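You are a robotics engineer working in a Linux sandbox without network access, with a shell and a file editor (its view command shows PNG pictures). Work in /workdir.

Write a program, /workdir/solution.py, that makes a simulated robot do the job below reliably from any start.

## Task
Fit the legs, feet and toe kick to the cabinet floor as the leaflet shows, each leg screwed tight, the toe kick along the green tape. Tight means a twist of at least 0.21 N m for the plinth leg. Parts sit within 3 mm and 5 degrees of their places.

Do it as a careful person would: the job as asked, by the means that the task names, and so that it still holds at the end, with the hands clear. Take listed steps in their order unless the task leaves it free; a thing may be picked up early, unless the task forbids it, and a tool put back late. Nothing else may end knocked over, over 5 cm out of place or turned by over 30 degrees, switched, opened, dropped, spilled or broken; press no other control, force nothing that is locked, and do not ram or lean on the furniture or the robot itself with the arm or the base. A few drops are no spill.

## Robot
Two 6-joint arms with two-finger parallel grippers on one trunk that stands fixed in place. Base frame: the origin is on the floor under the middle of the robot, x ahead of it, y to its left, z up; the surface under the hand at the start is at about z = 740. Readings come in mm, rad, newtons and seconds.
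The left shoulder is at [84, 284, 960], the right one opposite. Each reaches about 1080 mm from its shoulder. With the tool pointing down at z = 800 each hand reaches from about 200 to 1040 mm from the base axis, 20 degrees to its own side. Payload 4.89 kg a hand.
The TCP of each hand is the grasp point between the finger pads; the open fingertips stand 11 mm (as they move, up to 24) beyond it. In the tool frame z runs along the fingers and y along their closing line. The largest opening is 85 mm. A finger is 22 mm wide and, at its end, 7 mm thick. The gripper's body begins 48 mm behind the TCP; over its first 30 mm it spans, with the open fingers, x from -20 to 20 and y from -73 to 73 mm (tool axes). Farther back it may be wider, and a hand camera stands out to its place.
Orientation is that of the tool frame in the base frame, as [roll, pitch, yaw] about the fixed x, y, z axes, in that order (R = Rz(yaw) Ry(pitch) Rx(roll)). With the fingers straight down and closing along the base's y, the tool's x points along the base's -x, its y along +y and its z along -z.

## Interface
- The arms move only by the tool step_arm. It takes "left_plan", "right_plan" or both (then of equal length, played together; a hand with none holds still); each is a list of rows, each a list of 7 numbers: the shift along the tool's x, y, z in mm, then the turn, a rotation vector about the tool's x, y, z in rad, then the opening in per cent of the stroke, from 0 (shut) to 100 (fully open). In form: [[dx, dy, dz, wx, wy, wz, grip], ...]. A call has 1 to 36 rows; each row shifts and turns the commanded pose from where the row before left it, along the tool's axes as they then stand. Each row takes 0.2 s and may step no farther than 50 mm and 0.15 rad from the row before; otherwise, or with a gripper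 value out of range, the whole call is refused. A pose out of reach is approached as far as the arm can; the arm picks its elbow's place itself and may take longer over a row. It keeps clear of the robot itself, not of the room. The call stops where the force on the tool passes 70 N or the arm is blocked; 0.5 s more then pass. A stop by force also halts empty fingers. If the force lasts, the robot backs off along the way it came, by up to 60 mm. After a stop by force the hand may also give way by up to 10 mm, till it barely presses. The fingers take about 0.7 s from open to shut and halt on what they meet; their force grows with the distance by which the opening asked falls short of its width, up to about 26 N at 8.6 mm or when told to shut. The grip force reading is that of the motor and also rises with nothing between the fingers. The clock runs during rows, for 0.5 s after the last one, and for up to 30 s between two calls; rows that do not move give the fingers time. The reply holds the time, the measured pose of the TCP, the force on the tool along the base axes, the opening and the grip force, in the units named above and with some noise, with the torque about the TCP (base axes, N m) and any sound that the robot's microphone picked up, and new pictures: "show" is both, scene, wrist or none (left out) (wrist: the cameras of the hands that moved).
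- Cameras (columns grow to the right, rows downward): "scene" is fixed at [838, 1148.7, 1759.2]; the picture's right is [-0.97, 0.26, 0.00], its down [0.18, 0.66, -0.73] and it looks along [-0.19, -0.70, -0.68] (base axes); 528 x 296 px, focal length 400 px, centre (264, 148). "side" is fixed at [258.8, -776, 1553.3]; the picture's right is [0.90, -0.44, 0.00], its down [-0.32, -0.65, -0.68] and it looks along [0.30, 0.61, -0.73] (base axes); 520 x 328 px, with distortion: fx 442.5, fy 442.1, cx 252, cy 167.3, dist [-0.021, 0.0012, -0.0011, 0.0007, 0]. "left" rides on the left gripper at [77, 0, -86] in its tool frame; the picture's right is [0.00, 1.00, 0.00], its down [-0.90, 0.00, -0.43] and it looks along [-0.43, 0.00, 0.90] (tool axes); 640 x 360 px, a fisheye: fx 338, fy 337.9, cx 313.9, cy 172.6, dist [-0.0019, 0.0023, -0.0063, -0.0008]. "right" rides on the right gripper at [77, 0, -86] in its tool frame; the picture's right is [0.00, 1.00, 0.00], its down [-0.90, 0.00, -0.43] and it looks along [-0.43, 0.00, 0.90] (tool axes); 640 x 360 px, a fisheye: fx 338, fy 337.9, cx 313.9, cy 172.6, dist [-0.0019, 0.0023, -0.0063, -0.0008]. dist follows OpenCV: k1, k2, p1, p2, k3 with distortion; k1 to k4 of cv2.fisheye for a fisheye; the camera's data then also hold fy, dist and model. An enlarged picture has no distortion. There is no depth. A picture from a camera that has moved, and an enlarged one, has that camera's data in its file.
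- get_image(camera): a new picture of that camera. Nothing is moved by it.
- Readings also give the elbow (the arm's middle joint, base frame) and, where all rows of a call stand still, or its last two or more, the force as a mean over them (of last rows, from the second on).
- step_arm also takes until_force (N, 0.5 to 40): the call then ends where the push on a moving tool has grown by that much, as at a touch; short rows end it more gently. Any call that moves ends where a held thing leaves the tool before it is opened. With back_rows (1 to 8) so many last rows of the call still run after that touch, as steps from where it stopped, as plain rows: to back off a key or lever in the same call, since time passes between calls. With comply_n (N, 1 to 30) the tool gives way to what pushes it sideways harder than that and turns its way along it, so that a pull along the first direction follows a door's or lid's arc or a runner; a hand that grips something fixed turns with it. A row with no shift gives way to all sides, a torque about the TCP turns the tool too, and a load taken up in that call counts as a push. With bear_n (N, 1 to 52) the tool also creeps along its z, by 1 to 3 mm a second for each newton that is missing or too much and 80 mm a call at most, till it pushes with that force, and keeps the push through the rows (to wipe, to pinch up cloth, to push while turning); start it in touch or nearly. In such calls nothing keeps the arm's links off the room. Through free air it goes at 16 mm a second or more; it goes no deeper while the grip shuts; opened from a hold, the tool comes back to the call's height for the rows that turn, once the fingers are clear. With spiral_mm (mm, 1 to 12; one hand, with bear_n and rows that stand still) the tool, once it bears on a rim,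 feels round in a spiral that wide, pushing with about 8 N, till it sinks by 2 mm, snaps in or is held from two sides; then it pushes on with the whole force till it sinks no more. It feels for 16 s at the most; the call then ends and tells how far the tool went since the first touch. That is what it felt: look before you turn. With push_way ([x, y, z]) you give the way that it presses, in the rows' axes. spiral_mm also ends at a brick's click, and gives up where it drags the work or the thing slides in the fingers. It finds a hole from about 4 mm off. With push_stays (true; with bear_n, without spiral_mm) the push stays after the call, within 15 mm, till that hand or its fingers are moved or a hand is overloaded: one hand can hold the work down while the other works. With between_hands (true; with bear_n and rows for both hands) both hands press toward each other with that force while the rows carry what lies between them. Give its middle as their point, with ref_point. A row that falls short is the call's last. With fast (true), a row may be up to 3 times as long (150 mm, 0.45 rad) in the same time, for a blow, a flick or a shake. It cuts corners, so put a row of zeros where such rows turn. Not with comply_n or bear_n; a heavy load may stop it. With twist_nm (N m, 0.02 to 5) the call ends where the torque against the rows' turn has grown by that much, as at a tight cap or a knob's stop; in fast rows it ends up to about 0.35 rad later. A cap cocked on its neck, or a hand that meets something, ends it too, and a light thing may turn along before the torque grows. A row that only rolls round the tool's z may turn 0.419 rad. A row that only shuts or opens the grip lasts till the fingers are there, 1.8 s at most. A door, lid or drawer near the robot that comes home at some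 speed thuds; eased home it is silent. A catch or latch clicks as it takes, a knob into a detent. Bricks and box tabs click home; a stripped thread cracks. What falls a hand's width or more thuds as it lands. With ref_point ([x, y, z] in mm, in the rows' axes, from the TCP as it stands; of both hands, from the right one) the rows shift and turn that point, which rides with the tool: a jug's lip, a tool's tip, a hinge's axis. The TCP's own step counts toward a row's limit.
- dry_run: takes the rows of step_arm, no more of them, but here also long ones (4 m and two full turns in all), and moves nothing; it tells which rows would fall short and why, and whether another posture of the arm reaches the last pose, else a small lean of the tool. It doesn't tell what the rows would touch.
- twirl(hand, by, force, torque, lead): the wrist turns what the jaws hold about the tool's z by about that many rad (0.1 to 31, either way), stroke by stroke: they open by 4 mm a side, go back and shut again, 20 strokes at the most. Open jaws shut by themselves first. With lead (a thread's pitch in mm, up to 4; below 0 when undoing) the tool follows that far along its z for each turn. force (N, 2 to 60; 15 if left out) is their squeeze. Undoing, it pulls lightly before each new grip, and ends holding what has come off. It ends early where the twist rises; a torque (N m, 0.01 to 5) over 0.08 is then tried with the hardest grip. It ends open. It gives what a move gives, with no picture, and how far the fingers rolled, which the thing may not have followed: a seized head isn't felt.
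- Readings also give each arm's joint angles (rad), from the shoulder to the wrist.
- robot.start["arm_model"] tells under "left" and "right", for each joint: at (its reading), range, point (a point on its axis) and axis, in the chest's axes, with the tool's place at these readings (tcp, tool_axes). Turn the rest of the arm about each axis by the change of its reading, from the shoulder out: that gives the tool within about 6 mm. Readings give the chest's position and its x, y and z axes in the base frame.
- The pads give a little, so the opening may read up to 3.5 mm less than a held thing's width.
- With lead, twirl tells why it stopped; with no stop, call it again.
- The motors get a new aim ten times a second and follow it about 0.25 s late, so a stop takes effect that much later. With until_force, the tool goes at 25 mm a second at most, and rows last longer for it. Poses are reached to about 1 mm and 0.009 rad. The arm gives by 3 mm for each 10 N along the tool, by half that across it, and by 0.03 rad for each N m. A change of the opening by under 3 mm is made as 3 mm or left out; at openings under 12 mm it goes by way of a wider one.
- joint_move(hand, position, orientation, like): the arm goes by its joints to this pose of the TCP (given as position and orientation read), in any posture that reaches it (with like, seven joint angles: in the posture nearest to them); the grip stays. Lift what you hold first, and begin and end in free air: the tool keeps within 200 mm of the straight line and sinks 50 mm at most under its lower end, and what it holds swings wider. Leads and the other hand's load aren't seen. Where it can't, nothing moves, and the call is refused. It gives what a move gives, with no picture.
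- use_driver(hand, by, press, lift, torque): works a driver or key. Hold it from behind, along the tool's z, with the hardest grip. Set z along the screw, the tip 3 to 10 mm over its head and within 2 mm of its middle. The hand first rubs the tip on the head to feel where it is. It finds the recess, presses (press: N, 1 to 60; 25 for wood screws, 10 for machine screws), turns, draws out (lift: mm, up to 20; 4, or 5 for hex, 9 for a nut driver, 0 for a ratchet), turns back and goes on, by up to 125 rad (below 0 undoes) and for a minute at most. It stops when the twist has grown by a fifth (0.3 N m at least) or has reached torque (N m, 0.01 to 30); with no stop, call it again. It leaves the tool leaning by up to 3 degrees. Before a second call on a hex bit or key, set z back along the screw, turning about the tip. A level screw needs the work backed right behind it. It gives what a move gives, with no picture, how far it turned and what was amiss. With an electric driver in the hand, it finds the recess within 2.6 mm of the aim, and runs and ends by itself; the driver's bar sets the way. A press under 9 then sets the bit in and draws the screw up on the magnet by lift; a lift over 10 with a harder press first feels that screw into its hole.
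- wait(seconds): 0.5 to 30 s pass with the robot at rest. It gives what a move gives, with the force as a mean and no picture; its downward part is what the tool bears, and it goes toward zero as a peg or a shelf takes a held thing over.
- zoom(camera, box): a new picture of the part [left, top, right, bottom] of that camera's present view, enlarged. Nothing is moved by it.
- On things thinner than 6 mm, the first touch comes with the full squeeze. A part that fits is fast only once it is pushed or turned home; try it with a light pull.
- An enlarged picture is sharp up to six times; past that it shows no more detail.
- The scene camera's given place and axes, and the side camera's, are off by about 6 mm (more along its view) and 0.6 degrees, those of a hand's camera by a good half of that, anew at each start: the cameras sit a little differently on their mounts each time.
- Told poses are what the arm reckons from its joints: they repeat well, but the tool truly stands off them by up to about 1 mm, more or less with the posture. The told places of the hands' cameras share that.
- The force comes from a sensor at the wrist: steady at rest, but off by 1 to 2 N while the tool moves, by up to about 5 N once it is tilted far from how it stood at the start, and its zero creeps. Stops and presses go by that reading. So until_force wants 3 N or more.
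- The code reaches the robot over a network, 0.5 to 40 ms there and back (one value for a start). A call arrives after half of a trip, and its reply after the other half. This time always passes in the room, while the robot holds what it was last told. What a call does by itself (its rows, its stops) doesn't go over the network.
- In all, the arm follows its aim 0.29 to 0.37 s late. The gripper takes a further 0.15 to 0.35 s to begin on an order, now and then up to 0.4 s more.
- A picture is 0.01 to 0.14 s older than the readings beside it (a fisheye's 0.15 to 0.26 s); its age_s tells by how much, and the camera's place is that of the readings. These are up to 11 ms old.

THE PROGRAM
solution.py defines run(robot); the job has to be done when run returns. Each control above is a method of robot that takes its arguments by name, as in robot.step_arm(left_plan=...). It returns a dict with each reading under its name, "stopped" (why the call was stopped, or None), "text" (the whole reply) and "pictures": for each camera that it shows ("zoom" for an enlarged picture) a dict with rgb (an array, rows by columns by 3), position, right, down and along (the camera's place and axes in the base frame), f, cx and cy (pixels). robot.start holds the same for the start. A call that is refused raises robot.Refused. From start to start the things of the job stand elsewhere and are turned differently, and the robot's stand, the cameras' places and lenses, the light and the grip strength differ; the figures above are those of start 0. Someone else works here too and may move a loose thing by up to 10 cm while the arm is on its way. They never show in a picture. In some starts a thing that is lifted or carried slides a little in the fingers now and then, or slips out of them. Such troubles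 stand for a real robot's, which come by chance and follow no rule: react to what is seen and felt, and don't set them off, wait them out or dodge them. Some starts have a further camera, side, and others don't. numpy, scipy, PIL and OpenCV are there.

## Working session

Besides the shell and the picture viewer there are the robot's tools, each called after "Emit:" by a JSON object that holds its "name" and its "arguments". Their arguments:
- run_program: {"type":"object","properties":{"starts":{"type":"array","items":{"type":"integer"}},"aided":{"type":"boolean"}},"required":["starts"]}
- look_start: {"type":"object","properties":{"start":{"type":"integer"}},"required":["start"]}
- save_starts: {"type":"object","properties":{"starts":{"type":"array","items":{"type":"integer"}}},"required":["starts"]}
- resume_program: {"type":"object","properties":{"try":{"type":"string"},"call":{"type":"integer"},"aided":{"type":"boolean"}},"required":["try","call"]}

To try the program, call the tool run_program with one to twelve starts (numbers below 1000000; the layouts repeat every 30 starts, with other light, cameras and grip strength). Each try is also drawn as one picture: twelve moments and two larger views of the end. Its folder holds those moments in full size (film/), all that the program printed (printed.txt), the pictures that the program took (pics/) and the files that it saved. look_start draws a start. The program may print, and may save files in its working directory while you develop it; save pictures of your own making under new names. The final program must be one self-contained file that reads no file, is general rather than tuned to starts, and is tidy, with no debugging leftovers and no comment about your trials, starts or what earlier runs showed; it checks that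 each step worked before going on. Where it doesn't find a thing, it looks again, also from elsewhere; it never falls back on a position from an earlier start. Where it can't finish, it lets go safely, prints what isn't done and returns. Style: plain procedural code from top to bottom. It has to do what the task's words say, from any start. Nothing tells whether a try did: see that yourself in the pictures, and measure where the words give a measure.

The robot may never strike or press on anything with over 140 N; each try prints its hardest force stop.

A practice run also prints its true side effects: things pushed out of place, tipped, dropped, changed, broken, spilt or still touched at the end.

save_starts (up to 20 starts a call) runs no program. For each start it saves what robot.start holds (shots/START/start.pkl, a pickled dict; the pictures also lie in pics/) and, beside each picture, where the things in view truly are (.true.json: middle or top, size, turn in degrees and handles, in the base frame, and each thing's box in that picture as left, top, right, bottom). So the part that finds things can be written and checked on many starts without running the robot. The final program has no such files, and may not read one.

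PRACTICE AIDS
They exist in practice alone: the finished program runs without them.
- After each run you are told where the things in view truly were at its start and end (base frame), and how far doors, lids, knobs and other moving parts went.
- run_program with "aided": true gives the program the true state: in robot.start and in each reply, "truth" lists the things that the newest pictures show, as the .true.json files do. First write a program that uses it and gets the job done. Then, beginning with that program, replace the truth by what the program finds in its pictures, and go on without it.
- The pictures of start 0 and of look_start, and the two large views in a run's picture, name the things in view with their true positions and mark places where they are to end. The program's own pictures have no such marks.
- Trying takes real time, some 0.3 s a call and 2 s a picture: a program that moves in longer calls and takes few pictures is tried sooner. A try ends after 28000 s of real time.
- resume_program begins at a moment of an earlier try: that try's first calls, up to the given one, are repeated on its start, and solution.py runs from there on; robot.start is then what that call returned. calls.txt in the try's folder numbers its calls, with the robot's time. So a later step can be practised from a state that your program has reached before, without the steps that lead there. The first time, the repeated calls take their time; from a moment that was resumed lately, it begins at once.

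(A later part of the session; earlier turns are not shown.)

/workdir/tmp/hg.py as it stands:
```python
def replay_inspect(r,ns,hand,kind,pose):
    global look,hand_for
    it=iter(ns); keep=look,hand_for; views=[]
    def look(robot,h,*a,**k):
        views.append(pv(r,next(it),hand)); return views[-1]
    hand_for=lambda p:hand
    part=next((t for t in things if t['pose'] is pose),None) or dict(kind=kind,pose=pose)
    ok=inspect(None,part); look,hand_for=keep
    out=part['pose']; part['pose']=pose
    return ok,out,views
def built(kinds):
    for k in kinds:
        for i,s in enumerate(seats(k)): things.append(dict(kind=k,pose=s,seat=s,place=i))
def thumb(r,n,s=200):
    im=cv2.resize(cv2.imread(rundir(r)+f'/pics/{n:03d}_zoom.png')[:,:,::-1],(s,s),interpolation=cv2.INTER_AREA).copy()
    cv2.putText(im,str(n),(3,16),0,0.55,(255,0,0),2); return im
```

```bash
cd /workdir; export OMP_NUM_THREADS=1; cat t.sh; grep -n "def built" -A28 tmp/hg.py; sed -n 1,60p tmp/fz.py
```

```text
#!/bin/bash
# runs the python on stdin after the library
cd /workdir; f=$(mktemp tmp/t_XXXX.py); cat dev/[a-z]_*.py dev/dbg.py - > $f; python3 $f "$@"; rm $f
11:def built(kinds):
12-    for k in kinds:
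13-        for i,s in enumerate(seats(k)): things.append(dict(kind=k,pose=s,seat=s,place=i))
14-def thumb(r,n,s=200):
15-    im=cv2.resize(cv2.imread(rundir(r)+f'/pics/{n:03d}_zoom.png')[:,:,::-1],(s,s),interpolation=cv2.INTER_AREA).copy()
16-    cv2.putText(im,str(n),(3,16),0,0.55,(255,0,0),2); return im
# the whole job on a make-believe robot, to try planning and travel
import collections, traceback
seed=int(sys.argv[1]); rng=np.random.default_rng(seed)
class Fake:
    class Refused(Exception): pass
    def step_arm(s,**k):
        h='left' if 'left_plan' in k else 'right'; T=tool_pose(h)
        for r in k[h+'_plan']:
            assert norm(r[:3])<=50 and norm(r[3:6])<=0.15,(r,)
            T=T@shift(*r[:3])@turn(*r[3:6])
            sp=solve_arm(h,T)[2]
            if sp<LOW[0]:
                LOW[0]=sp
                if sp<0: print("LOW",sp,h,p6(T),solve_arm(h,T)[0],[x.name for x in traceback.extract_stack()][-6:])
        setpose(h,T); ENDS.append((h,T))
        return {'stopped':None,h+'_gripper_width':r[6]*0.85 or WIDTH[0],'text':''}
    def twirl(s,**k): return dict(text='rose to the torque')
    def wait(s,**k): return {}
WIDTH=[0]; LOW=[1]; ENDS=[]
def snap(*a,**k): return None
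def still_there(*a): return True
def has_colour(*a): return True
def evidence(*a): return 1
def best_fit(views,kind,starts,slack,*a,**k):
    if 'doubt' in k and rng.random()<0.25 and kind!='board': return starts[rng.integers(30)],1.0
    if 'axes' in k and 'doubt' not in k and kind!='board': return starts[rng.integers(len(starts))]@turn(z=rng.normal()*2*DEG),0.9
    return starts[0],0.9
_pick=pick_up
def pick_up(robot,part,plan): WIDTH[0]=plan['width']; N[0]+=1; _pick(robot,part,plan)
N=[0]
for k in map(int,sys.argv[2:]):
    things[:]=pickle.load(open(f'tmp/things{k}.pkl','rb')); t0=time.time(); N[0]=0; LOW[0]=1
    now['table']=cv2.convexHull(np.vstack([corners(t['kind'],t['pose'])[:,:2] for t in things if t['kind']!='wall']).astype(np.float32))
    f=every('floor')[0]; f['seat']=f['pose']
    for part in loose_parts():
        if part['kind']!='board' and rng.random()<0.6:
            for _ in range(50):
                a=rng.uniform(0,7); c=middle(part['kind'],part['pose'])
                P=shift(*rng.uniform(30,100)*np.array([math.cos(a),math.sin(a)]))@shift(*c)@turn(z=rng.uniform(0,7))@shift(*-c)@part['pose']
                if P[0,3]<1020 and gap(corners(part['kind'],P),0,all_but(part))>10 and not overlaps(part['kind'],P,all_but(part)): part['pose']=P; break
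    for h in HANDS: setpose(h,parking(h)); now[h+'_gripper_width']=85; arms[h].update(load=None,opening=85)
    setbacks.clear(); S=[]
    while len(S)<6:
        try: assemble(Fake()); break
        except Trouble as e:
            fr=[x.name for x in traceback.extract_tb(e.__traceback__)][-4:]
            S.append((str(e),fr)); setbacks.append(1)
            pickle.dump((things,arms,{a:b for a,b in now.items() if a!='pictures'}),open(f'tmp/fz_{seed}_{k}_{len(S)}.pkl','wb'))
        except Exception as e: S.append(traceback.format_exc()[-600:]); break
    stand_back(Fake())
    print(seed,k,'picks',N[0],'left',sum(unfitted().values()),'spare',round(LOW[0],2),round(time.time()-t0),'s',S,flush=True)
pickle.dump(ENDS,open(f'tmp/ends{seed}.pkl','wb'))
```

```bash
cd /workdir; export OMP_NUM_THREADS=1; md5sum solution.py; nproc; (timeout 550 ./t.sh 301 0 1 2 3 < tmp/fz.py > tmp/fz301.txt 2>&1 &  timeout 550 ./t.sh 302 4 5 6 7 < tmp/fz.py > tmp/fz302.txt 2>&1 & timeout 550 ./t.sh 303 8 10 11 12 < tmp/fz.py > tmp/fz303.txt 2>&1 & wait); cut -c1-300 tmp/fz30[123].txt
```

```text
5b405bf3d198a945511dadeee28ae137  solution.py
1
301 0 picks 17 left 0 spare 0.11 50 s [('the hanger has slid too far in the fingers', ['fit_next', 'fit_part', 'move_part', 'put_down'])]
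301 1 picks 16 left 0 spare 0.07 39 s [('the leg has slid too far in the fingers', ['fit_next', 'fit_part', 'move_part', 'put_down'])]
301 2 picks 17 left 0 spare 0.06 44 s []
301 3 picks 16 left 0 spare 0.1 43 s [('the leg has slid too far in the fingers', ['fit_next', 'fit_part', 'move_part', 'put_down'])]
302 4 picks 15 left 0 spare 0.12 72 s []
302 5 picks 18 left 0 spare 0.05 46 s [('the leg has slid too far in the fingers', ['fit_next', 'fit_part', 'move_part', 'put_down'])]
302 6 picks 16 left 0 spare 0.19 44 s [('the leg has slid too far in the fingers', ['fit_next', 'fit_part', 'move_part', 'put_down'])]
302 7 picks 15 left 0 spare 0.1 23 s []
303 8 picks 15 left 0 spare 0.12 37 s []
303 10 picks 16 left 0 spare 0.09 43 s [('the leg has slid too far in the fingers', ['fit_next', 'fit_part', 'move_part', 'put_down'])]
303 11 picks 15 left 0 spare 0.12 36 s []
303 12 picks 17 left 0 spare 0.03 44 s [('the leg has slid too far in the fingers', ['fit_next', 'fit_part', 'move_part', 'put_down'])]
```

Emit:
{"name": "run_program", "arguments": {"starts": [1052,1053,1054,1055,1056,1057,1058,1059]}}

```text
start 1052: the program ran to its end; ended at 1868 s after 553 calls; force stops 0; side effects: none; picture: runs/037_start1052/film.png
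truly, at the start (base frame, mm): leg socket middle [899.0, 115.0, 753.0], turned 74.0 degrees; glide foot middle [577.0, -135.0, 757.0], turned 83.0 degrees; leg socket middle [556.0, 451.0, 753.0], turned -37.0 degrees; glide foot middle [981.0, -351.0, 757.0], turned -128.0 degrees; leg socket middle [754.0, 481.0, 753.0], turned 11.0 degrees; glide foot middle [616.0, -224.0, 757.0], turned 144.0 degrees; leg socket middle [545.0, 233.0, 753.0], turned 160.0 degrees; glide foot middle [904.0, -121.0, 757.0], turned 68.0 degrees; toe kick hanger middle [534.0, -379.0, 748.0], turned -157.0 degrees; toe kick hanger middle [736.0, -551.0, 748.0], turned -13.0 degrees; toe kick board middle [790.0, -461.0, 794.0], turned 180.0 degrees; plinth leg middle [921.0, 441.0, 756.0], turned 148.0 degrees; plinth leg middle [789.0, 349.0, 756.0], turned 167.0 degrees; plinth leg middle [986.0, 295.0, 756.0], turned 58.0 degrees; plinth leg middle [906.0, -21.0, 756.0], turned -81.0 degrees
truly, at the end (base frame, mm): leg socket middle [802.0, -156.0, 771.0], turned 90.0 degrees; glide foot middle [802.0, 95.0, 846.0], turned -131.0 degrees; leg socket middle [678.0, -155.0, 771.0], turned -90.0 degrees; glide foot middle [678.0, 95.0, 846.0], turned 157.0 degrees; leg socket middle [802.0, 94.0, 771.0], turned 89.0 degrees; glide foot middle [678.0, -155.0, 846.0], turned -146.0 degrees; leg socket middle [678.0, 95.0, 771.0], turned -90.0 degrees; glide foot middle [802.0, -156.0, 846.0], turned 96.0 degrees; toe kick hanger middle [812.0, 95.0, 793.0], turned -90.0 degrees; toe kick hanger middle [812.0, -155.0, 793.0], turned -91.0 degrees; toe kick board middle [845.0, -31.0, 808.0], turned -90.0 degrees; plinth leg middle [678.0, -155.0, 806.0], turned 156.0 degrees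; plinth leg middle [802.0, 95.0, 806.0], turned 99.0 degrees; plinth leg middle [678.0, 95.0, 806.0], turned 123.0 degrees; plinth leg middle [802.0, -155.0, 806.0], turned 84.0 degrees
Setback: the socket has slipped.
Setback: a socket was not where it had been.
Setback: the foot seems to have been moved.
All parts are fitted, and the legs are tight.

start 1053: the program ran to its end; ended at 1960 s after 610 calls; force stops 0; side effects: none; picture: runs/037_start1053/film.png
truly, at the start (base frame, mm): leg socket middle [861.0, 176.0, 753.0], turned -5.0 degrees; glide foot middle [541.0, -86.0, 757.0], turned -140.0 degrees; leg socket middle [499.0, 367.0, 753.0], turned 87.0 degrees; glide foot middle [934.0, -281.0, 757.0], turned 88.0 degrees; leg socket middle [717.0, 310.0, 753.0], turned -85.0 degrees; glide foot middle [836.0, -23.0, 757.0], turned -20.0 degrees; leg socket middle [606.0, 506.0, 753.0], turned 33.0 degrees; glide foot middle [849.0, -150.0, 757.0], turned 149.0 degrees; toe kick hanger middle [667.0, -326.0, 748.0], turned 121.0 degrees; toe kick hanger middle [531.0, -220.0, 748.0], turned 71.0 degrees; toe kick board middle [740.0, -411.0, 794.0], turned 180.0 degrees; plinth leg middle [1053.0, 303.0, 756.0], turned -115.0 degrees; plinth leg middle [606.0, 325.0, 756.0], turned 0.0 degrees; plinth leg middle [606.0, 236.0, 756.0], turned 13.0 degrees; plinth leg middle [850.0, 87.0, 756.0], turned -26.0 degrees
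truly, at the end (base frame, mm): leg socket middle [752.0, 145.0, 771.0], turned -91.0 degrees; glide foot middle [751.0, -105.0, 846.0], turned -100.0 degrees; leg socket middle [752.0, -105.0, 771.0], turned 91.0 degrees; glide foot middle [628.0, -105.0, 846.0], turned 78.0 degrees; leg socket middle [628.0, -105.0, 771.0], turned 90.0 degrees; glide foot middle [752.0, 144.0, 846.0], turned -100.0 degrees; leg socket middle [628.0, 145.0, 771.0], turned 90.0 degrees; glide foot middle [628.0, 145.0, 846.0], turned 99.0 degrees; toe kick hanger middle [763.0, 144.0, 793.0], turned -90.0 degrees; toe kick hanger middle [763.0, -105.0, 793.0], turned -90.0 degrees; toe kick board middle [796.0, 20.0, 808.0], turned -90.0 degrees; plinth leg middle [628.0, 145.0, 806.0], turned 93.0 degrees; plinth leg middle [752.0, 145.0, 806.0], turned 153.0 degrees; plinth leg middle [628.0, -105.0, 806.0], turned 82.0 degrees; plinth leg middle [752.0, -105.0, 806.0], turned 101.0 degrees
Setback: stopped in row 21 (left hand): the held thing left the tool; the commanded pose is now the measured one.
Setback: a socket was not where it had been.
All parts are fitted, and the legs are tight.

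start 1054: the program ran to its end; ended at 1992 s after 613 calls; force stops 0; side effects: none; picture: runs/037_start1054/film.png
truly, at the start (base frame, mm): leg socket middle [544.0, 298.0, 753.0], turned -155.0 degrees; glide foot middle [660.0, -245.0, 763.0], turned -90.0 degrees; leg socket middle [568.0, 518.0, 753.0], turned 29.0 degrees; glide foot middle [828.0, -299.0, 757.0], turned -9.0 degrees; leg socket middle [900.0, 349.0, 753.0], turned -104.0 degrees; glide foot middle [556.0, -331.0, 757.0], turned 12.0 degrees; leg socket middle [382.0, 387.0, 753.0], turned -149.0 degrees; glide foot middle [776.0, -170.0, 757.0], turned -70.0 degrees; toe kick hanger middle [553.0, -238.0, 748.0], turned 126.0 degrees; toe kick hanger middle [441.0, -306.0, 748.0], turned -167.0 degrees; toe kick board middle [715.0, -473.0, 790.0], turned -165.0 degrees; plinth leg middle [357.0, 186.0, 756.0], turned 84.0 degrees; plinth leg middle [443.0, 229.0, 783.0], turned 90.0 degrees; plinth leg middle [747.0, -27.0, 756.0], turned -96.0 degrees; plinth leg middle [688.0, 493.0, 756.0], turned 110.0 degrees
truly, at the end (base frame, mm): leg socket middle [528.0, 145.0, 771.0], turned -90.0 degrees; glide foot middle [528.0, 145.0, 846.0], turned 70.0 degrees; leg socket middle [527.0, -105.0, 771.0], turned 90.0 degrees; glide foot middle [528.0, -105.0, 846.0], turned 10.0 degrees; leg socket middle [652.0, 145.0, 771.0], turned -90.0 degrees; glide foot middle [652.0, 145.0, 846.0], turned -118.0 degrees; leg socket middle [652.0, -105.0, 771.0], turned -90.0 degrees; glide foot middle [652.0, -105.0, 846.0], turned -6.0 degrees; toe kick hanger middle [662.0, -105.0, 793.0], turned -89.0 degrees; toe kick hanger middle [662.0, 145.0, 793.0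], turned -89.0 degrees; toe kick board middle [695.0, 21.0, 808.0], turned -90.0 degrees; plinth leg middle [528.0, 145.0, 806.0], turned 94.0 degrees; plinth leg middle [652.0, -105.0, 806.0], turned -127.0 degrees; plinth leg middle [528.0, -105.0, 806.0], turned 80.0 degrees; plinth leg middle [652.0, 145.0, 806.0], turned 84.0 degrees
Setback: stopped in row 6 (right hand): the held thing left the tool; the commanded pose is now the measured one.
Setback: a foot was not where it had been.
Setback: a foot was not where it had been.
All parts are fitted, and the legs are tight.

start 1055: the program ran to its end; ended at 1905 s after 606 calls; force stops 0; side effects: none; picture: runs/037_start1055/film.png
truly, at the start (base frame, mm): leg socket middle [494.0, 296.0, 753.0], turned 97.0 degrees; glide foot middle [826.0, -78.0, 757.0], turned 112.0 degrees; leg socket middle [696.0, 445.0, 753.0], turned 155.0 degrees; glide foot middle [834.0, -265.0, 757.0], turned 93.0 degrees; leg socket middle [861.0, 402.0, 753.0], turned 180.0 degrees; glide foot middle [1024.0, -347.0, 757.0], turned 130.0 degrees; leg socket middle [730.0, 166.0, 753.0], turned 75.0 degrees; glide foot middle [629.0, -406.0, 757.0], turned 131.0 degrees; toe kick hanger middle [545.0, -295.0, 748.0], turned 57.0 degrees; toe kick hanger middle [1013.0, -444.0, 748.0], turned 68.0 degrees; toe kick board middle [657.0, -567.0, 790.0], turned -19.0 degrees; plinth leg middle [632.0, 169.0, 756.0], turned 97.0 degrees; plinth leg middle [666.0, 273.0, 756.0], turned 120.0 degrees; plinth leg middle [465.0, 151.0, 756.0], turned -127.0 degrees; plinth leg middle [947.0, 182.0, 756.0], turned -166.0 degrees
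truly, at the end (base frame, mm): leg socket middle [752.0, -206.0, 771.0], turned -90.0 degrees; glide foot middle [752.0, -206.0, 846.0], turned -18.0 degrees; leg socket middle [628.0, -206.0, 771.0], turned 91.0 degrees; glide foot middle [628.0, -205.0, 846.0], turned 12.0 degrees; leg socket middle [752.0, 45.0, 771.0], turned -91.0 degrees; glide foot middle [752.0, 45.0, 846.0], turned 70.0 degrees; leg socket middle [628.0, 45.0, 771.0], turned -91.0 degrees; glide foot middle [628.0, 45.0, 846.0], turned 31.0 degrees; toe kick hanger middle [763.0, 45.0, 793.0], turned -89.0 degrees; toe kick hanger middle [762.0, -205.0, 793.0], turned -89.0 degrees; toe kick board middle [795.0, -80.0, 808.0], turned -90.0 degrees; plinth leg middle [628.0, -205.0, 806.0], turned 89.0 degrees; plinth leg middle [752.0, 45.0, 806.0], turned 95.0 degrees; plinth leg middle [752.0, -205.0, 806.0], turned 90.0 degrees; plinth leg middle [628.0, 45.0, 806.0], turned 82.0 degrees
All parts are fitted, and the legs are tight.

start 1056: the program ran to its end; ended at 1737 s after 531 calls; force stops 0; side effects: none; picture: runs/037_start1056/film.png
truly, at the start (base frame, mm): leg socket middle [401.0, 236.0, 753.0], turned -141.0 degrees; glide foot middle [451.0, -110.0, 757.0], turned 76.0 degrees; leg socket middle [521.0, 434.0, 753.0], turned 102.0 degrees; glide foot middle [827.0, -216.0, 757.0], turned -114.0 degrees; leg socket middle [571.0, 242.0, 753.0], turned 118.0 degrees; glide foot middle [467.0, -224.0, 757.0], turned 2.0 degrees; leg socket middle [599.0, 400.0, 753.0], turned -103.0 degrees; glide foot middle [482.0, -330.0, 757.0], turned -1.0 degrees; toe kick hanger middle [564.0, -313.0, 748.0], turned 57.0 degrees; toe kick hanger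 middle [566.0, -556.0, 748.0], turned 137.0 degrees; toe kick board middle [640.0, -461.0, 794.0], turned 180.0 degrees; plinth leg middle [704.0, 178.0, 756.0], turned -165.0 degrees; plinth leg middle [742.0, 113.0, 756.0], turned 79.0 degrees; plinth leg middle [696.0, 395.0, 756.0], turned -169.0 degrees; plinth leg middle [667.0, 505.0, 756.0], turned 60.0 degrees; cabinet leg leaflet middle [917.0, 98.0, 873.0], turned -99.0 degrees
truly, at the end (base frame, mm): leg socket middle [528.0, 95.0, 771.0], turned -90.0 degrees; glide foot middle [652.0, -155.0, 846.0], turned 76.0 degrees; leg socket middle [528.0, -155.0, 771.0], turned 90.0 degrees; glide foot middle [528.0, 95.0, 846.0], turned 146.0 degrees; leg socket middle [652.0, 95.0, 771.0], turned 89.0 degrees; glide foot middle [652.0, 95.0, 846.0], turned -78.0 degrees; leg socket middle [652.0, -155.0, 771.0], turned -90.0 degrees; glide foot middle [528.0, -155.0, 846.0], turned -131.0 degrees; toe kick hanger middle [662.0, -155.0, 793.0], turned -90.0 degrees; toe kick hanger middle [662.0, 95.0, 793.0], turned -91.0 degrees; toe kick board middle [695.0, -30.0, 808.0], turned -90.0 degrees; plinth leg middle [652.0, 95.0, 806.0], turned 125.0 degrees; plinth leg middle [528.0, 95.0, 806.0], turned 126.0 degrees; plinth leg middle [652.0, -155.0, 806.0], turned 122.0 degrees; plinth leg middle [528.0, -155.0, 806.0], turned 84.0 degrees
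All parts are fitted, and the legs are tight.

start 1057: the program ran to its end; ended at 2005 s after 662 calls; force stops 0; side effects: none; picture: runs/037_start1057/film.png
truly, at the start (base frame, mm): leg socket middle [410.0, 128.0, 753.0], turned -164.0 degrees; glide foot middle [461.0, -329.0, 757.0], turned -140.0 degrees; leg socket middle [534.0, 325.0, 753.0], turned -52.0 degrees; glide foot middle [584.0, -617.0, 757.0], turned 40.0 degrees; leg socket middle [779.0, 28.0, 753.0], turned 110.0 degrees; glide foot middle [569.0, -355.0, 757.0], turned -62.0 degrees; leg socket middle [464.0, 222.0, 753.0], turned 2.0 degrees; glide foot middle [809.0, -457.0, 757.0], turned 64.0 degrees; toe kick hanger middle [754.0, -189.0, 748.0], turned -110.0 degrees; toe kick hanger middle [522.0, -436.0, 748.0], turned 88.0 degrees; toe kick board middle [640.0, -511.0, 794.0], turned 180.0 degrees; plinth leg middle [902.0, 199.0, 756.0], turned 108.0 degrees; plinth leg middle [634.0, 150.0, 756.0], turned -23.0 degrees; plinth leg middle [774.0, 414.0, 756.0], turned -146.0 degrees; plinth leg middle [653.0, 410.0, 756.0], turned -59.0 degrees
truly, at the end (base frame, mm): leg socket middle [652.0, 45.0, 771.0], turned -90.0 degrees; glide foot middle [528.0, 45.0, 846.0], turned 120.0 degrees; leg socket middle [652.0, -205.0, 771.0], turned -90.0 degrees; glide foot middle [652.0, -205.0, 846.0], turned 60.0 degrees; leg socket middle [527.0, -205.0, 771.0], turned 90.0 degrees; glide foot middle [528.0, -205.0, 846.0], turned 78.0 degrees; leg socket middle [528.0, 45.0, 771.0], turned 90.0 degrees; glide foot middle [652.0, 45.0, 846.0], turned -60.0 degrees; toe kick hanger middle [664.0, 44.0, 793.0], turned -90.0 degrees; toe kick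 hanger middle [664.0, -205.0, 793.0], turned -89.0 degrees; toe kick board middle [697.0, -80.0, 808.0], turned -90.0 degrees; plinth leg middle [528.0, -205.0, 806.0], turned 103.0 degrees; plinth leg middle [652.0, 45.0, 806.0], turned 124.0 degrees; plinth leg middle [652.0, -205.0, 806.0], turned 86.0 degrees; plinth leg middle [528.0, 45.0, 806.0], turned -145.0 degrees
Setback: stopped in row 5 (left hand): the held thing left the tool; the commanded pose is now the measured one.
Setback: a leg was not where it had been.
Setback: stopped in row 25 (left hand): the held thing left the tool; the commanded pose is now the measured one.
Setback: a leg was not where it had been.
All parts are fitted, and the legs are tight.

start 1058: the program ran to its end; ended at 1760 s after 558 calls; force stops 0; side effects: none; picture: runs/037_start1058/film.png
truly, at the start (base frame, mm): leg socket middle [824.0, 438.0, 753.0], turned -24.0 degrees; glide foot middle [581.0, -311.0, 757.0], turned -93.0 degrees; leg socket middle [327.0, 116.0, 753.0], turned 59.0 degrees; glide foot middle [791.0, -155.0, 757.0], turned 79.0 degrees; leg socket middle [773.0, 196.0, 753.0], turned 131.0 degrees; glide foot middle [745.0, -44.0, 757.0], turned -95.0 degrees; leg socket middle [592.0, 446.0, 753.0], turned -49.0 degrees; glide foot middle [533.0, -520.0, 757.0], turned -41.0 degrees; toe kick hanger middle [531.0, -224.0, 748.0], turned 24.0 degrees; toe kick hanger middle [868.0, -329.0, 748.0], turned -85.0 degrees; toe kick board middle [640.0, -411.0, 794.0], turned 180.0 degrees; plinth leg middle [331.0, 217.0, 756.0], turned 49.0 degrees; plinth leg middle [935.0, 273.0, 756.0], turned 124.0 degrees; plinth leg middle [483.0, 385.0, 756.0], turned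 88.0 degrees; plinth leg middle [697.0, 467.0, 756.0], turned 121.0 degrees
truly, at the end (base frame, mm): leg socket middle [528.0, -105.0, 771.0], turned -90.0 degrees; glide foot middle [652.0, 145.0, 846.0], turned 167.0 degrees; leg socket middle [528.0, 145.0, 771.0], turned 90.0 degrees; glide foot middle [528.0, -105.0, 846.0], turned -21.0 degrees; leg socket middle [652.0, 145.0, 771.0], turned 90.0 degrees; glide foot middle [651.0, -105.0, 846.0], turned -135.0 degrees; leg socket middle [652.0, -105.0, 771.0], turned -90.0 degrees; glide foot middle [528.0, 145.0, 846.0], turned 70.0 degrees; toe kick hanger middle [662.0, -104.0, 793.0], turned -91.0 degrees; toe kick hanger middle [664.0, 145.0, 793.0], turned -91.0 degrees; toe kick board middle [696.0, 21.0, 808.0], turned -90.0 degrees; plinth leg middle [652.0, -105.0, 806.0], turned 89.0 degrees; plinth leg middle [528.0, 145.0, 806.0], turned 81.0 degrees; plinth leg middle [652.0, 145.0, 806.0], turned 90.0 degrees; plinth leg middle [528.0, -105.0, 806.0], turned 91.0 degrees
All parts are fitted, and the legs are tight.

start 1059: the program ran to its end; ended at 1806 s after 564 calls; force stops 0; side effects: none; picture: runs/037_start1059/film.png
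truly, at the start (base frame, mm): leg socket middle [645.0, 304.0, 753.0], turned -111.0 degrees; glide foot middle [362.0, -253.0, 757.0], turned 162.0 degrees; leg socket middle [382.0, 200.0, 753.0], turned 80.0 degrees; glide foot middle [738.0, -328.0, 757.0], turned -177.0 degrees; leg socket middle [494.0, 155.0, 753.0], turned -4.0 degrees; glide foot middle [838.0, -395.0, 757.0], turned -151.0 degrees; leg socket middle [787.0, 0.0, 753.0], turned -120.0 degrees; glide foot middle [741.0, -540.0, 757.0], turned 146.0 degrees; toe kick hanger middle [444.0, -395.0, 748.0], turned 67.0 degrees; toe kick hanger middle [533.0, -458.0, 748.0], turned 80.0 degrees; toe kick board middle [573.0, -651.0, 790.0], turned 178.0 degrees; plinth leg middle [387.0, -18.0, 756.0], turned 172.0 degrees; plinth leg middle [729.0, 88.0, 756.0], turned -172.0 degrees; plinth leg middle [778.0, -95.0, 756.0], turned 30.0 degrees; plinth leg middle [654.0, 72.0, 783.0], turned 28.0 degrees
truly, at the end (base frame, mm): leg socket middle [529.0, -5.0, 771.0], turned 90.0 degrees; glide foot middle [528.0, -5.0, 846.0], turned 153.0 degrees; leg socket middle [528.0, -255.0, 771.0], turned 90.0 degrees; glide foot middle [652.0, -5.0, 846.0], turned 160.0 degrees; leg socket middle [652.0, -5.0, 771.0], turned 89.0 degrees; glide foot middle [528.0, -255.0, 846.0], turned -11.0 degrees; leg socket middle [652.0, -255.0, 771.0], turned 90.0 degrees; glide foot middle [652.0, -255.0, 846.0], turned 66.0 degrees; toe kick hanger middle [663.0, -256.0, 793.0], turned -90.0 degrees; toe kick hanger middle [664.0, -5.0, 793.0], turned -90.0 degrees; toe kick board middle [697.0, -130.0, 808.0], turned -90.0 degrees; plinth leg middle [652.0, -5.0, 806.0], turned 82.0 degrees; plinth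 leg middle [528.0, -5.0, 806.0], turned 83.0 degrees; plinth leg middle [528.0, -255.0, 806.0], turned 90.0 degrees; plinth leg middle [652.0, -255.0, 806.0], turned 171.0 degrees
Setback: the socket seems to have been moved.
Setback: a socket was not where it had been.
All parts are fitted, and the legs are tight.
```

```bash
cd /workdir; md5sum solution.py; cp solution.py tmp/final_v7.py; for d in runs/037_*; do echo $d $(grep -c twirl $d/calls.txt); done; grep twirl runs/037_start1053/calls.txt | cut -c1-260 | head -8
```

```text
5b405bf3d198a945511dadeee28ae137  solution.py
runs/037_start1052 8
runs/037_start1053 8
runs/037_start1054 8
runs/037_start1055 8
runs/037_start1056 8
runs/037_start1057 8
runs/037_start1058 8
runs/037_start1059 8
239 695.0 s twirl
240 743.1 s twirl
277 908.1 s twirl
278 957.7 s twirl
314 1108.8 s twirl
315 1158.4 s twirl
350 1304.8 s twirl
351 1354.2 s twirl
```

Emit:
{"name": "run_program", "arguments": {"starts": [1060,1061,1062,1063,1064,1065,1066,1067]}}

```text
start 1060: the program ran to its end; ended at 1774 s after 536 calls; force stops 0; side effects: none; picture: runs/038_start1060/film.png
truly, at the start (base frame, mm): leg socket middle [428.0, 260.0, 753.0], turned -98.0 degrees; glide foot middle [809.0, -466.0, 757.0], turned 45.0 degrees; leg socket middle [534.0, 403.0, 753.0], turned -153.0 degrees; glide foot middle [782.0, -148.0, 757.0], turned 36.0 degrees; leg socket middle [597.0, 118.0, 753.0], turned -93.0 degrees; glide foot middle [786.0, -341.0, 757.0], turned -67.0 degrees; leg socket middle [519.0, 246.0, 753.0], turned -119.0 degrees; glide foot middle [653.0, -688.0, 757.0], turned 109.0 degrees; toe kick hanger middle [412.0, -321.0, 748.0], turned -153.0 degrees; toe kick hanger middle [445.0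, -457.0, 748.0], turned -96.0 degrees; toe kick board middle [640.0, -561.0, 794.0], turned 180.0 degrees; plinth leg middle [422.0, 83.0, 756.0], turned -132.0 degrees; plinth leg middle [698.0, 300.0, 756.0], turned -18.0 degrees; plinth leg middle [893.0, 313.0, 756.0], turned 93.0 degrees; plinth leg middle [776.0, 95.0, 756.0], turned -175.0 degrees; cabinet leg leaflet middle [951.0, -154.0, 873.0], turned -92.0 degrees
truly, at the end (base frame, mm): leg socket middle [528.0, -256.0, 771.0], turned -90.0 degrees; glide foot middle [652.0, -6.0, 846.0], turned 95.0 degrees; leg socket middle [652.0, -255.0, 771.0], turned -90.0 degrees; glide foot middle [652.0, -256.0, 846.0], turned -104.0 degrees; leg socket middle [528.0, -5.0, 771.0], turned -90.0 degrees; glide foot middle [528.0, -255.0, 846.0], turned 66.0 degrees; leg socket middle [652.0, -5.0, 771.0], turned -90.0 degrees; glide foot middle [528.0, -5.0, 846.0], turned -110.0 degrees; toe kick hanger middle [663.0, -4.0, 793.0], turned -90.0 degrees; toe kick hanger middle [662.0, -255.0, 793.0], turned -89.0 degrees; toe kick board middle [696.0, -129.0, 808.0], turned -90.0 degrees; plinth leg middle [528.0, -255.0, 806.0], turned 88.0 degrees; plinth leg middle [652.0, -255.0, 806.0], turned 87.0 degrees; plinth leg middle [652.0, -5.0, 806.0], turned 89.0 degrees; plinth leg middle [528.0, -5.0, 806.0], turned 45.0 degrees
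All parts are fitted, and the legs are tight.

start 1061: the program ran to its end; ended at 1866 s after 578 calls; force stops 0; side effects: none; picture: runs/038_start1061/film.png
truly, at the start (base frame, mm): leg socket middle [538.0, 339.0, 753.0], turned 22.0 degrees; glide foot middle [939.0, -247.0, 757.0], turned 17.0 degrees; leg socket middle [558.0, 433.0, 753.0], turned 165.0 degrees; glide foot middle [369.0, -172.0, 757.0], turned -90.0 degrees; leg socket middle [599.0, 225.0, 753.0], turned -80.0 degrees; glide foot middle [739.0, -13.0, 757.0], turned -147.0 degrees; leg socket middle [334.0, 36.0, 753.0], turned 39.0 degrees; glide foot middle [748.0, -161.0, 757.0], turned 140.0 degrees; toe kick hanger middle [861.0, -352.0, 748.0], turned 2.0 degrees; toe kick hanger middle [556.0, -597.0, 748.0], turned -62.0 degrees; toe kick board middle [570.0, -429.0, 790.0], turned -180.0 degrees; plinth leg middle [803.0, 57.0, 756.0], turned 96.0 degrees; plinth leg middle [843.0, 347.0, 756.0], turned 103.0 degrees; plinth leg middle [659.0, 475.0, 756.0], turned -76.0 degrees; plinth leg middle [772.0, 191.0, 756.0], turned 8.0 degrees
truly, at the end (base frame, mm): leg socket middle [528.0, 95.0, 771.0], turned 90.0 degrees; glide foot middle [528.0, -155.0, 846.0], turned 97.0 degrees; leg socket middle [652.0, -156.0, 771.0], turned -90.0 degrees; glide foot middle [528.0, 95.0, 846.0], turned -70.0 degrees; leg socket middle [528.0, -155.0, 771.0], turned 91.0 degrees; glide foot middle [652.0, -155.0, 846.0], turned 133.0 degrees; leg socket middle [652.0, 95.0, 771.0], turned -89.0 degrees; glide foot middle [652.0, 95.0, 846.0], turned 70.0 degrees; toe kick hanger middle [662.0, 96.0, 793.0], turned -89.0 degrees; toe kick hanger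 middle [662.0, -155.0, 793.0], turned -90.0 degrees; toe kick board middle [695.0, -29.0, 808.0], turned -90.0 degrees; plinth leg middle [652.0, 95.0, 806.0], turned -158.0 degrees; plinth leg middle [528.0, -155.0, 806.0], turned 114.0 degrees; plinth leg middle [652.0, -155.0, 806.0], turned 88.0 degrees; plinth leg middle [528.0, 95.0, 806.0], turned 124.0 degrees
All parts are fitted, and the legs are tight.

start 1062: the program ran to its end; ended at 1936 s after 622 calls; force stops 0; side effects: none; picture: runs/038_start1062/film.png
truly, at the start (base frame, mm): leg socket middle [620.0, 179.0, 753.0], turned 161.0 degrees; glide foot middle [857.0, -614.0, 757.0], turned 101.0 degrees; leg socket middle [663.0, 386.0, 753.0], turned -117.0 degrees; glide foot middle [901.0, -155.0, 757.0], turned -81.0 degrees; leg socket middle [939.0, 88.0, 753.0], turned -132.0 degrees; glide foot middle [593.0, -201.0, 757.0], turned -35.0 degrees; leg socket middle [869.0, 449.0, 753.0], turned 45.0 degrees; glide foot middle [819.0, -274.0, 757.0], turned -3.0 degrees; toe kick hanger middle [1002.0, -350.0, 748.0], turned -143.0 degrees; toe kick hanger middle [638.0, -337.0, 748.0], turned 117.0 degrees; toe kick board middle [790.0, -511.0, 794.0], turned 180.0 degrees; plinth leg middle [691.0, 278.0, 756.0], turned -53.0 degrees; plinth leg middle [720.0, 206.0, 756.0], turned 47.0 degrees; plinth leg middle [514.0, 221.0, 756.0], turned -115.0 degrees; plinth leg middle [532.0, 340.0, 756.0], turned 22.0 degrees
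truly, at the end (base frame, mm): leg socket middle [802.0, -205.0, 771.0], turned -90.0 degrees; glide foot middle [678.0, 45.0, 846.0], turned 0.0 degrees; leg socket middle [802.0, 45.0, 771.0], turned -90.0 degrees; glide foot middle [678.0, -205.0, 846.0], turned 27.0 degrees; leg socket middle [678.0, 45.0, 771.0], turned 90.0 degrees; glide foot middle [802.0, -205.0, 846.0], turned 4.0 degrees; leg socket middle [678.0, -205.0, 771.0], turned 90.0 degrees; glide foot middle [802.0, 45.0, 846.0], turned 37.0 degrees; toe kick hanger middle [813.0, 45.0, 793.0], turned -89.0 degrees; toe kick hanger middle [813.0, -205.0, 793.0], turned -88.0 degrees; toe kick board middle [847.0, -79.0, 808.0], turned -90.0 degrees; plinth leg middle [802.0, 45.0, 806.0], turned 95.0 degrees; plinth leg middle [678.0, -205.0, 806.0], turned 91.0 degrees; plinth leg middle [802.0, -205.0, 806.0], turned 89.0 degrees; plinth leg middle [678.0, 45.0, 806.0], turned 94.0 degrees
Setback: the socket seems to have been moved.
Setback: stopped in row 25 (left hand): the held thing left the tool; the commanded pose is now the measured one.
Setback: a socket was not where it had been.
Setback: a socket was not where it had been.
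All parts are fitted, and the legs are tight.

start 1063: the program ran to its end; ended at 1812 s after 566 calls; force stops 0; side effects: none; picture: runs/038_start1063/film.png
truly, at the start (base frame, mm): leg socket middle [479.0, 263.0, 753.0], turned -3.0 degrees; glide foot middle [903.0, -73.0, 757.0], turned -93.0 degrees; leg socket middle [458.0, 417.0, 753.0], turned 1.0 degrees; glide foot middle [615.0, -317.0, 757.0], turned 101.0 degrees; leg socket middle [667.0, 249.0, 753.0], turned -68.0 degrees; glide foot middle [460.0, -345.0, 757.0], turned 117.0 degrees; leg socket middle [650.0, 429.0, 753.0], turned 72.0 degrees; glide foot middle [953.0, -322.0, 757.0], turned -147.0 degrees; toe kick hanger middle [873.0, -165.0, 748.0], turned -75.0 degrees; toe kick hanger middle [486.0, -84.0, 748.0], turned 132.0 degrees; toe kick board middle [740.0, -461.0, 794.0], turned 180.0 degrees; plinth leg middle [982.0, 237.0, 756.0], turned -105.0 degrees; plinth leg middle [890.0, 184.0, 756.0], turned -7.0 degrees; plinth leg middle [834.0, 112.0, 756.0], turned 0.0 degrees; plinth leg middle [900.0, 99.0, 756.0], turned -115.0 degrees
truly, at the end (base frame, mm): leg socket middle [752.0, -155.0, 771.0], turned -90.0 degrees; glide foot middle [752.0, -155.0, 846.0], turned -83.0 degrees; leg socket middle [628.0, 95.0, 771.0], turned -90.0 degrees; glide foot middle [752.0, 94.0, 846.0], turned -4.0 degrees; leg socket middle [753.0, 95.0, 771.0], turned 90.0 degrees; glide foot middle [628.0, -155.0, 846.0], turned -101.0 degrees; leg socket middle [628.0, -155.0, 771.0], turned -89.0 degrees; glide foot middle [628.0, 95.0, 846.0], turned -39.0 degrees; toe kick hanger middle [762.0, -155.0, 793.0], turned -90.0 degrees; toe kick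 hanger middle [763.0, 94.0, 793.0], turned -90.0 degrees; toe kick board middle [796.0, -30.0, 808.0], turned -90.0 degrees; plinth leg middle [628.0, 95.0, 806.0], turned -80.0 degrees; plinth leg middle [752.0, -155.0, 806.0], turned 92.0 degrees; plinth leg middle [628.0, -155.0, 806.0], turned 95.0 degrees; plinth leg middle [752.0, 95.0, 806.0], turned 129.0 degrees
All parts are fitted, and the legs are tight.

start 1064: the program ran to its end; ended at 2086 s after 680 calls; force stops 0; side effects: none; picture: runs/038_start1064/film.png
truly, at the start (base frame, mm): leg socket middle [393.0, 204.0, 753.0], turned -49.0 degrees; glide foot middle [753.0, -56.0, 757.0], turned 146.0 degrees; leg socket middle [531.0, 399.0, 753.0], turned -89.0 degrees; glide foot middle [662.0, -475.0, 761.0], turned 29.0 degrees; leg socket middle [413.0, 351.0, 753.0], turned -146.0 degrees; glide foot middle [800.0, -447.0, 757.0], turned 41.0 degrees; leg socket middle [683.0, 474.0, 753.0], turned -131.0 degrees; glide foot middle [740.0, -208.0, 757.0], turned -157.0 degrees; toe kick hanger middle [352.0, -337.0, 748.0], turned -95.0 degrees; toe kick hanger middle [328.0, -164.0, 748.0], turned 79.0 degrees; toe kick board middle [686.0, -587.0, 790.0], turned -15.0 degrees; plinth leg middle [621.0, 337.0, 756.0], turned -124.0 degrees; plinth leg middle [753.0, 115.0, 756.0], turned 58.0 degrees; plinth leg middle [692.0, 188.0, 756.0], turned -4.0 degrees; plinth leg middle [830.0, 406.0, 756.0], turned 171.0 degrees
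truly, at the end (base frame, mm): leg socket middle [528.0, -155.0, 771.0], turned 90.0 degrees; glide foot middle [652.0, -155.0, 846.0], turned -162.0 degrees; leg socket middle [652.0, 95.0, 771.0], turned 91.0 degrees; glide foot middle [529.0, -155.0, 846.0], turned 49.0 degrees; leg socket middle [529.0, 95.0, 771.0], turned -90.0 degrees; glide foot middle [652.0, 94.0, 846.0], turned 101.0 degrees; leg socket middle [652.0, -156.0, 771.0], turned 90.0 degrees; glide foot middle [528.0, 95.0, 846.0], turned -177.0 degrees; toe kick hanger middle [663.0, -155.0, 793.0], turned -90.0 degrees; toe kick hanger middle [662.0, 95.0, 793.0], turned -90.0 degrees; toe kick board middle [695.0, -29.0, 808.0], turned -90.0 degrees; plinth leg middle [652.0, -155.0, 806.0], turned 90.0 degrees; plinth leg middle [528.0, 95.0, 806.0], turned -89.0 degrees; plinth leg middle [652.0, 95.0, 806.0], turned 123.0 degrees; plinth leg middle [528.0, -155.0, 806.0], turned 164.0 degrees
Setback: stopped in row 6 (left hand): the held thing left the tool; the commanded pose is now the measured one.
Setback: a leg was not where it had been.
Setback: stopped in row 22 (left hand): the held thing left the tool; the commanded pose is now the measured one.
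Setback: a leg was not where it had been.
Setback: a hanger was not where it had been.
Setback: stopped in row 13 (right hand): the held thing left the tool; the commanded pose is now the measured one.
Setback: a hanger was not where it had been.
All parts are fitted, and the legs are tight.

start 1065: the program ran to its end; ended at 1794 s after 541 calls; force stops 0; side effects: none; picture: runs/038_start1065/film.png
truly, at the start (base frame, mm): leg socket middle [363.0, 65.0, 753.0], turned 154.0 degrees; glide foot middle [469.0, -434.0, 757.0], turned -166.0 degrees; leg socket middle [691.0, 345.0, 753.0], turned -158.0 degrees; glide foot middle [768.0, -265.0, 757.0], turned -174.0 degrees; leg socket middle [879.0, 182.0, 753.0], turned 90.0 degrees; glide foot middle [905.0, -483.0, 757.0], turned 3.0 degrees; leg socket middle [552.0, 189.0, 753.0], turned -58.0 degrees; glide foot middle [737.0, -163.0, 757.0], turned 175.0 degrees; toe kick hanger middle [562.0, -431.0, 748.0], turned 67.0 degrees; toe kick hanger middle [504.0, -670.0, 748.0], turned -116.0 degrees; toe kick board middle [640.0, -561.0, 794.0], turned 180.0 degrees; plinth leg middle [381.0, 242.0, 756.0], turned 15.0 degrees; plinth leg middle [579.0, 348.0, 756.0], turned -177.0 degrees; plinth leg middle [749.0, -62.0, 756.0], turned -115.0 degrees; plinth leg middle [835.0, 368.0, 756.0], turned -149.0 degrees
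truly, at the end (base frame, mm): leg socket middle [528.0, -255.0, 771.0], turned 90.0 degrees; glide foot middle [652.0, -255.0, 846.0], turned -86.0 degrees; leg socket middle [528.0, -5.0, 771.0], turned 90.0 degrees; glide foot middle [528.0, -255.0, 846.0], turned -135.0 degrees; leg socket middle [652.0, -5.0, 771.0], turned 90.0 degrees; glide foot middle [528.0, -5.0, 846.0], turned -66.0 degrees; leg socket middle [652.0, -255.0, 771.0], turned 91.0 degrees; glide foot middle [652.0, -5.0, 846.0], turned 125.0 degrees; toe kick hanger middle [663.0, -255.0, 793.0], turned -88.0 degrees; toe kick hanger middle [664.0, -5.0, 793.0], turned -88.0 degrees; toe kick board middle [697.0, -129.0, 808.0], turned -90.0 degrees; plinth leg middle [652.0, -255.0, 806.0], turned 106.0 degrees; plinth leg middle [528.0, -255.0, 806.0], turned 84.0 degrees; plinth leg middle [652.0, -5.0, 806.0], turned 86.0 degrees; plinth leg middle [528.0, -5.0, 806.0], turned 116.0 degrees
All parts are fitted, and the legs are tight.

start 1066: the program ran to its end; ended at 1963 s after 613 calls; force stops 0; side effects: none; picture: runs/038_start1066/film.png
truly, at the start (base frame, mm): leg socket middle [479.0, 357.0, 753.0], turned 69.0 degrees; glide foot middle [939.0, -348.0, 757.0], turned -59.0 degrees; leg socket middle [782.0, 457.0, 753.0], turned -41.0 degrees; glide foot middle [456.0, -225.0, 757.0], turned 37.0 degrees; leg socket middle [760.0, 22.0, 753.0], turned 108.0 degrees; glide foot middle [842.0, -351.0, 757.0], turned -106.0 degrees; leg socket middle [416.0, 226.0, 753.0], turned 80.0 degrees; glide foot middle [770.0, -140.0, 757.0], turned 168.0 degrees; toe kick hanger middle [587.0, -346.0, 748.0], turned -44.0 degrees; toe kick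 hanger middle [418.0, -351.0, 748.0], turned 107.0 degrees; toe kick board middle [680.0, -565.0, 790.0], turned -176.0 degrees; plinth leg middle [904.0, 264.0, 756.0], turned 75.0 degrees; plinth leg middle [640.0, 437.0, 756.0], turned 64.0 degrees; plinth leg middle [794.0, 190.0, 756.0], turned -6.0 degrees; plinth leg middle [493.0, 443.0, 756.0], turned 124.0 degrees; cabinet leg leaflet middle [953.0, -19.0, 873.0], turned -91.0 degrees
truly, at the end (base frame, mm): leg socket middle [528.0, -155.0, 771.0], turned 90.0 degrees; glide foot middle [528.0, -155.0, 846.0], turned 21.0 degrees; leg socket middle [528.0, 95.0, 771.0], turned 90.0 degrees; glide foot middle [652.0, -155.0, 846.0], turned 107.0 degrees; leg socket middle [652.0, -155.0, 771.0], turned 90.0 degrees; glide foot middle [528.0, 95.0, 846.0], turned -176.0 degrees; leg socket middle [651.0, 95.0, 771.0], turned -90.0 degrees; glide foot middle [652.0, 95.0, 846.0], turned 145.0 degrees; toe kick hanger middle [664.0, 95.0, 793.0], turned -90.0 degrees; toe kick hanger middle [663.0, -155.0, 793.0], turned -90.0 degrees; toe kick board middle [697.0, -30.0, 808.0], turned -90.0 degrees; plinth leg middle [528.0, -155.0, 806.0], turned 105.0 degrees; plinth leg middle [652.0, 95.0, 806.0], turned 84.0 degrees; plinth leg middle [528.0, 95.0, 806.0], turned -82.0 degrees; plinth leg middle [652.0, -155.0, 806.0], turned 24.0 degrees
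Setback: stopped in row 36 (right hand): the held thing left the tool; the commanded pose is now the measured one.
Setback: a hanger was not where it had been.
All parts are fitted, and the legs are tight.

start 1067: the program ran to its end; ended at 1851 s after 584 calls; force stops 0; side effects: none; picture: runs/038_start1067/film.png
truly, at the start (base frame, mm): leg socket middle [620.0, 168.0, 753.0], turned 147.0 degrees; glide foot middle [556.0, -284.0, 757.0], turned -69.0 degrees; leg socket middle [705.0, 247.0, 753.0], turned 90.0 degrees; glide foot middle [760.0, -430.0, 763.0], turned -90.0 degrees; leg socket middle [605.0, 368.0, 753.0], turned -67.0 degrees; glide foot middle [626.0, -610.0, 757.0], turned -29.0 degrees; leg socket middle [816.0, 400.0, 753.0], turned -176.0 degrees; glide foot middle [836.0, -194.0, 757.0], turned -151.0 degrees; toe kick hanger middle [667.0, -354.0, 748.0], turned 120.0 degrees; toe kick hanger middle [668.0, -444.0, 748.0], turned 102.0 degrees; toe kick board middle [740.0, -511.0, 794.0], turned 180.0 degrees; plinth leg middle [888.0, -91.0, 756.0], turned 37.0 degrees; plinth leg middle [980.0, 302.0, 756.0], turned 146.0 degrees; plinth leg middle [899.0, 64.0, 756.0], turned 12.0 degrees; plinth leg middle [929.0, 180.0, 756.0], turned -89.0 degrees
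truly, at the end (base frame, mm): leg socket middle [751.0, -205.0, 771.0], turned -90.0 degrees; glide foot middle [628.0, -205.0, 846.0], turned -59.0 degrees; leg socket middle [628.0, 45.0, 771.0], turned -90.0 degrees; glide foot middle [628.0, 45.0, 846.0], turned -60.0 degrees; leg socket middle [752.0, 45.0, 771.0], turned 90.0 degrees; glide foot middle [752.0, -205.0, 846.0], turned -159.0 degrees; leg socket middle [628.0, -205.0, 771.0], turned -90.0 degrees; glide foot middle [752.0, 45.0, 846.0], turned 129.0 degrees; toe kick hanger middle [762.0, -205.0, 793.0], turned -89.0 degrees; toe kick hanger middle [763.0, 45.0, 793.0], turned -90.0 degrees; toe kick board middle [796.0, -80.0, 808.0], turned -90.0 degrees; plinth leg middle [752.0, -205.0, 806.0], turned 86.0 degrees; plinth leg middle [752.0, 45.0, 806.0], turned 107.0 degrees; plinth leg middle [628.0, 45.0, 806.0], turned 124.0 degrees; plinth leg middle [628.0, -205.0, 806.0], turned 88.0 degrees
All parts are fitted, and the legs are tight.
```

View /workdir/runs/038_start1064/film.png

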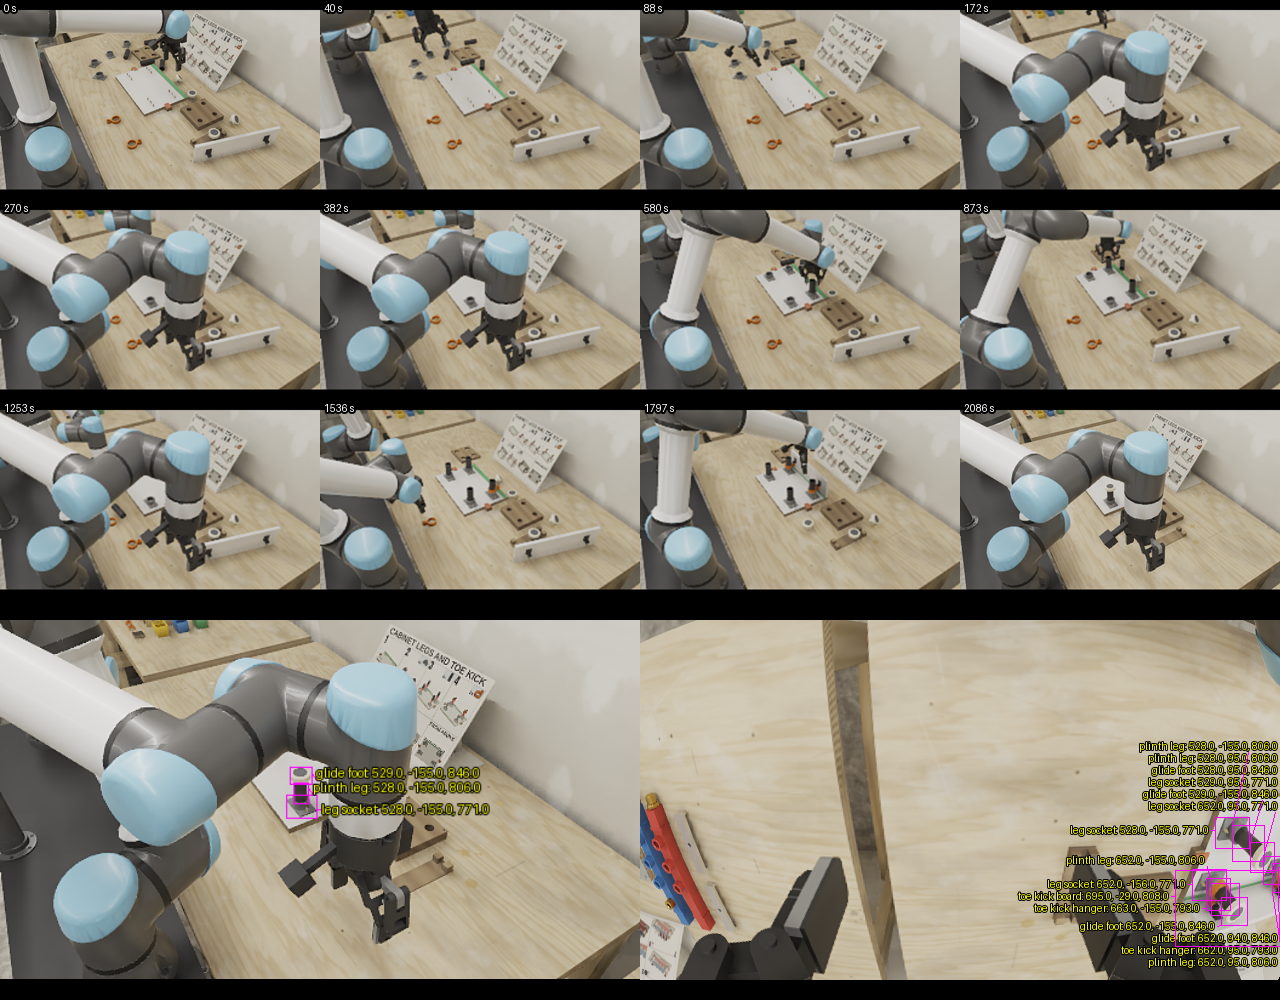

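```bash
cd /workdir; md5sum solution.py tmp/final_v7.py; python3 -m py_compile solution.py && echo compiled; grep -nE "open\(|pickle|imread|imwrite|truth|np\.load|print\(" solution.py; echo slips: $(cat runs/03[78]_*/printed.txt | grep -cE "left the tool|has slipped"); cat runs/03[78]_*/printed.txt | sed 's/row [0-9]* ([a-z]* hand)/row/' | sort | uniq -c | sort -rn
```

```text
5b405bf3d198a945511dadeee28ae137  solution.py
5b405bf3d198a945511dadeee28ae137  tmp/final_v7.py
compiled
1340:        print(f'The hands could not be parked: {trouble}.')
1503:            print(f'Setback: {trouble}.')
1510:        print('Not fitted:', ', '.join(f'{count} x {kind}' for kind, count in unfitted().items() if count))
1512:        print('All parts are fitted, and the legs are tight.')
slips: 10
     16 All parts are fitted, and the legs are tight.
      9 Setback: stopped in row: the held thing left the tool; the commanded pose is now the measured one.
      5 Setback: a socket was not where it had been.
      4 Setback: a leg was not where it had been.
      3 Setback: a hanger was not where it had been.
      2 Setback: the socket seems to have been moved.
      2 Setback: a foot was not where it had been.
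      1 Setback: the socket has slipped.
      1 Setback: the foot seems to have been moved.
```

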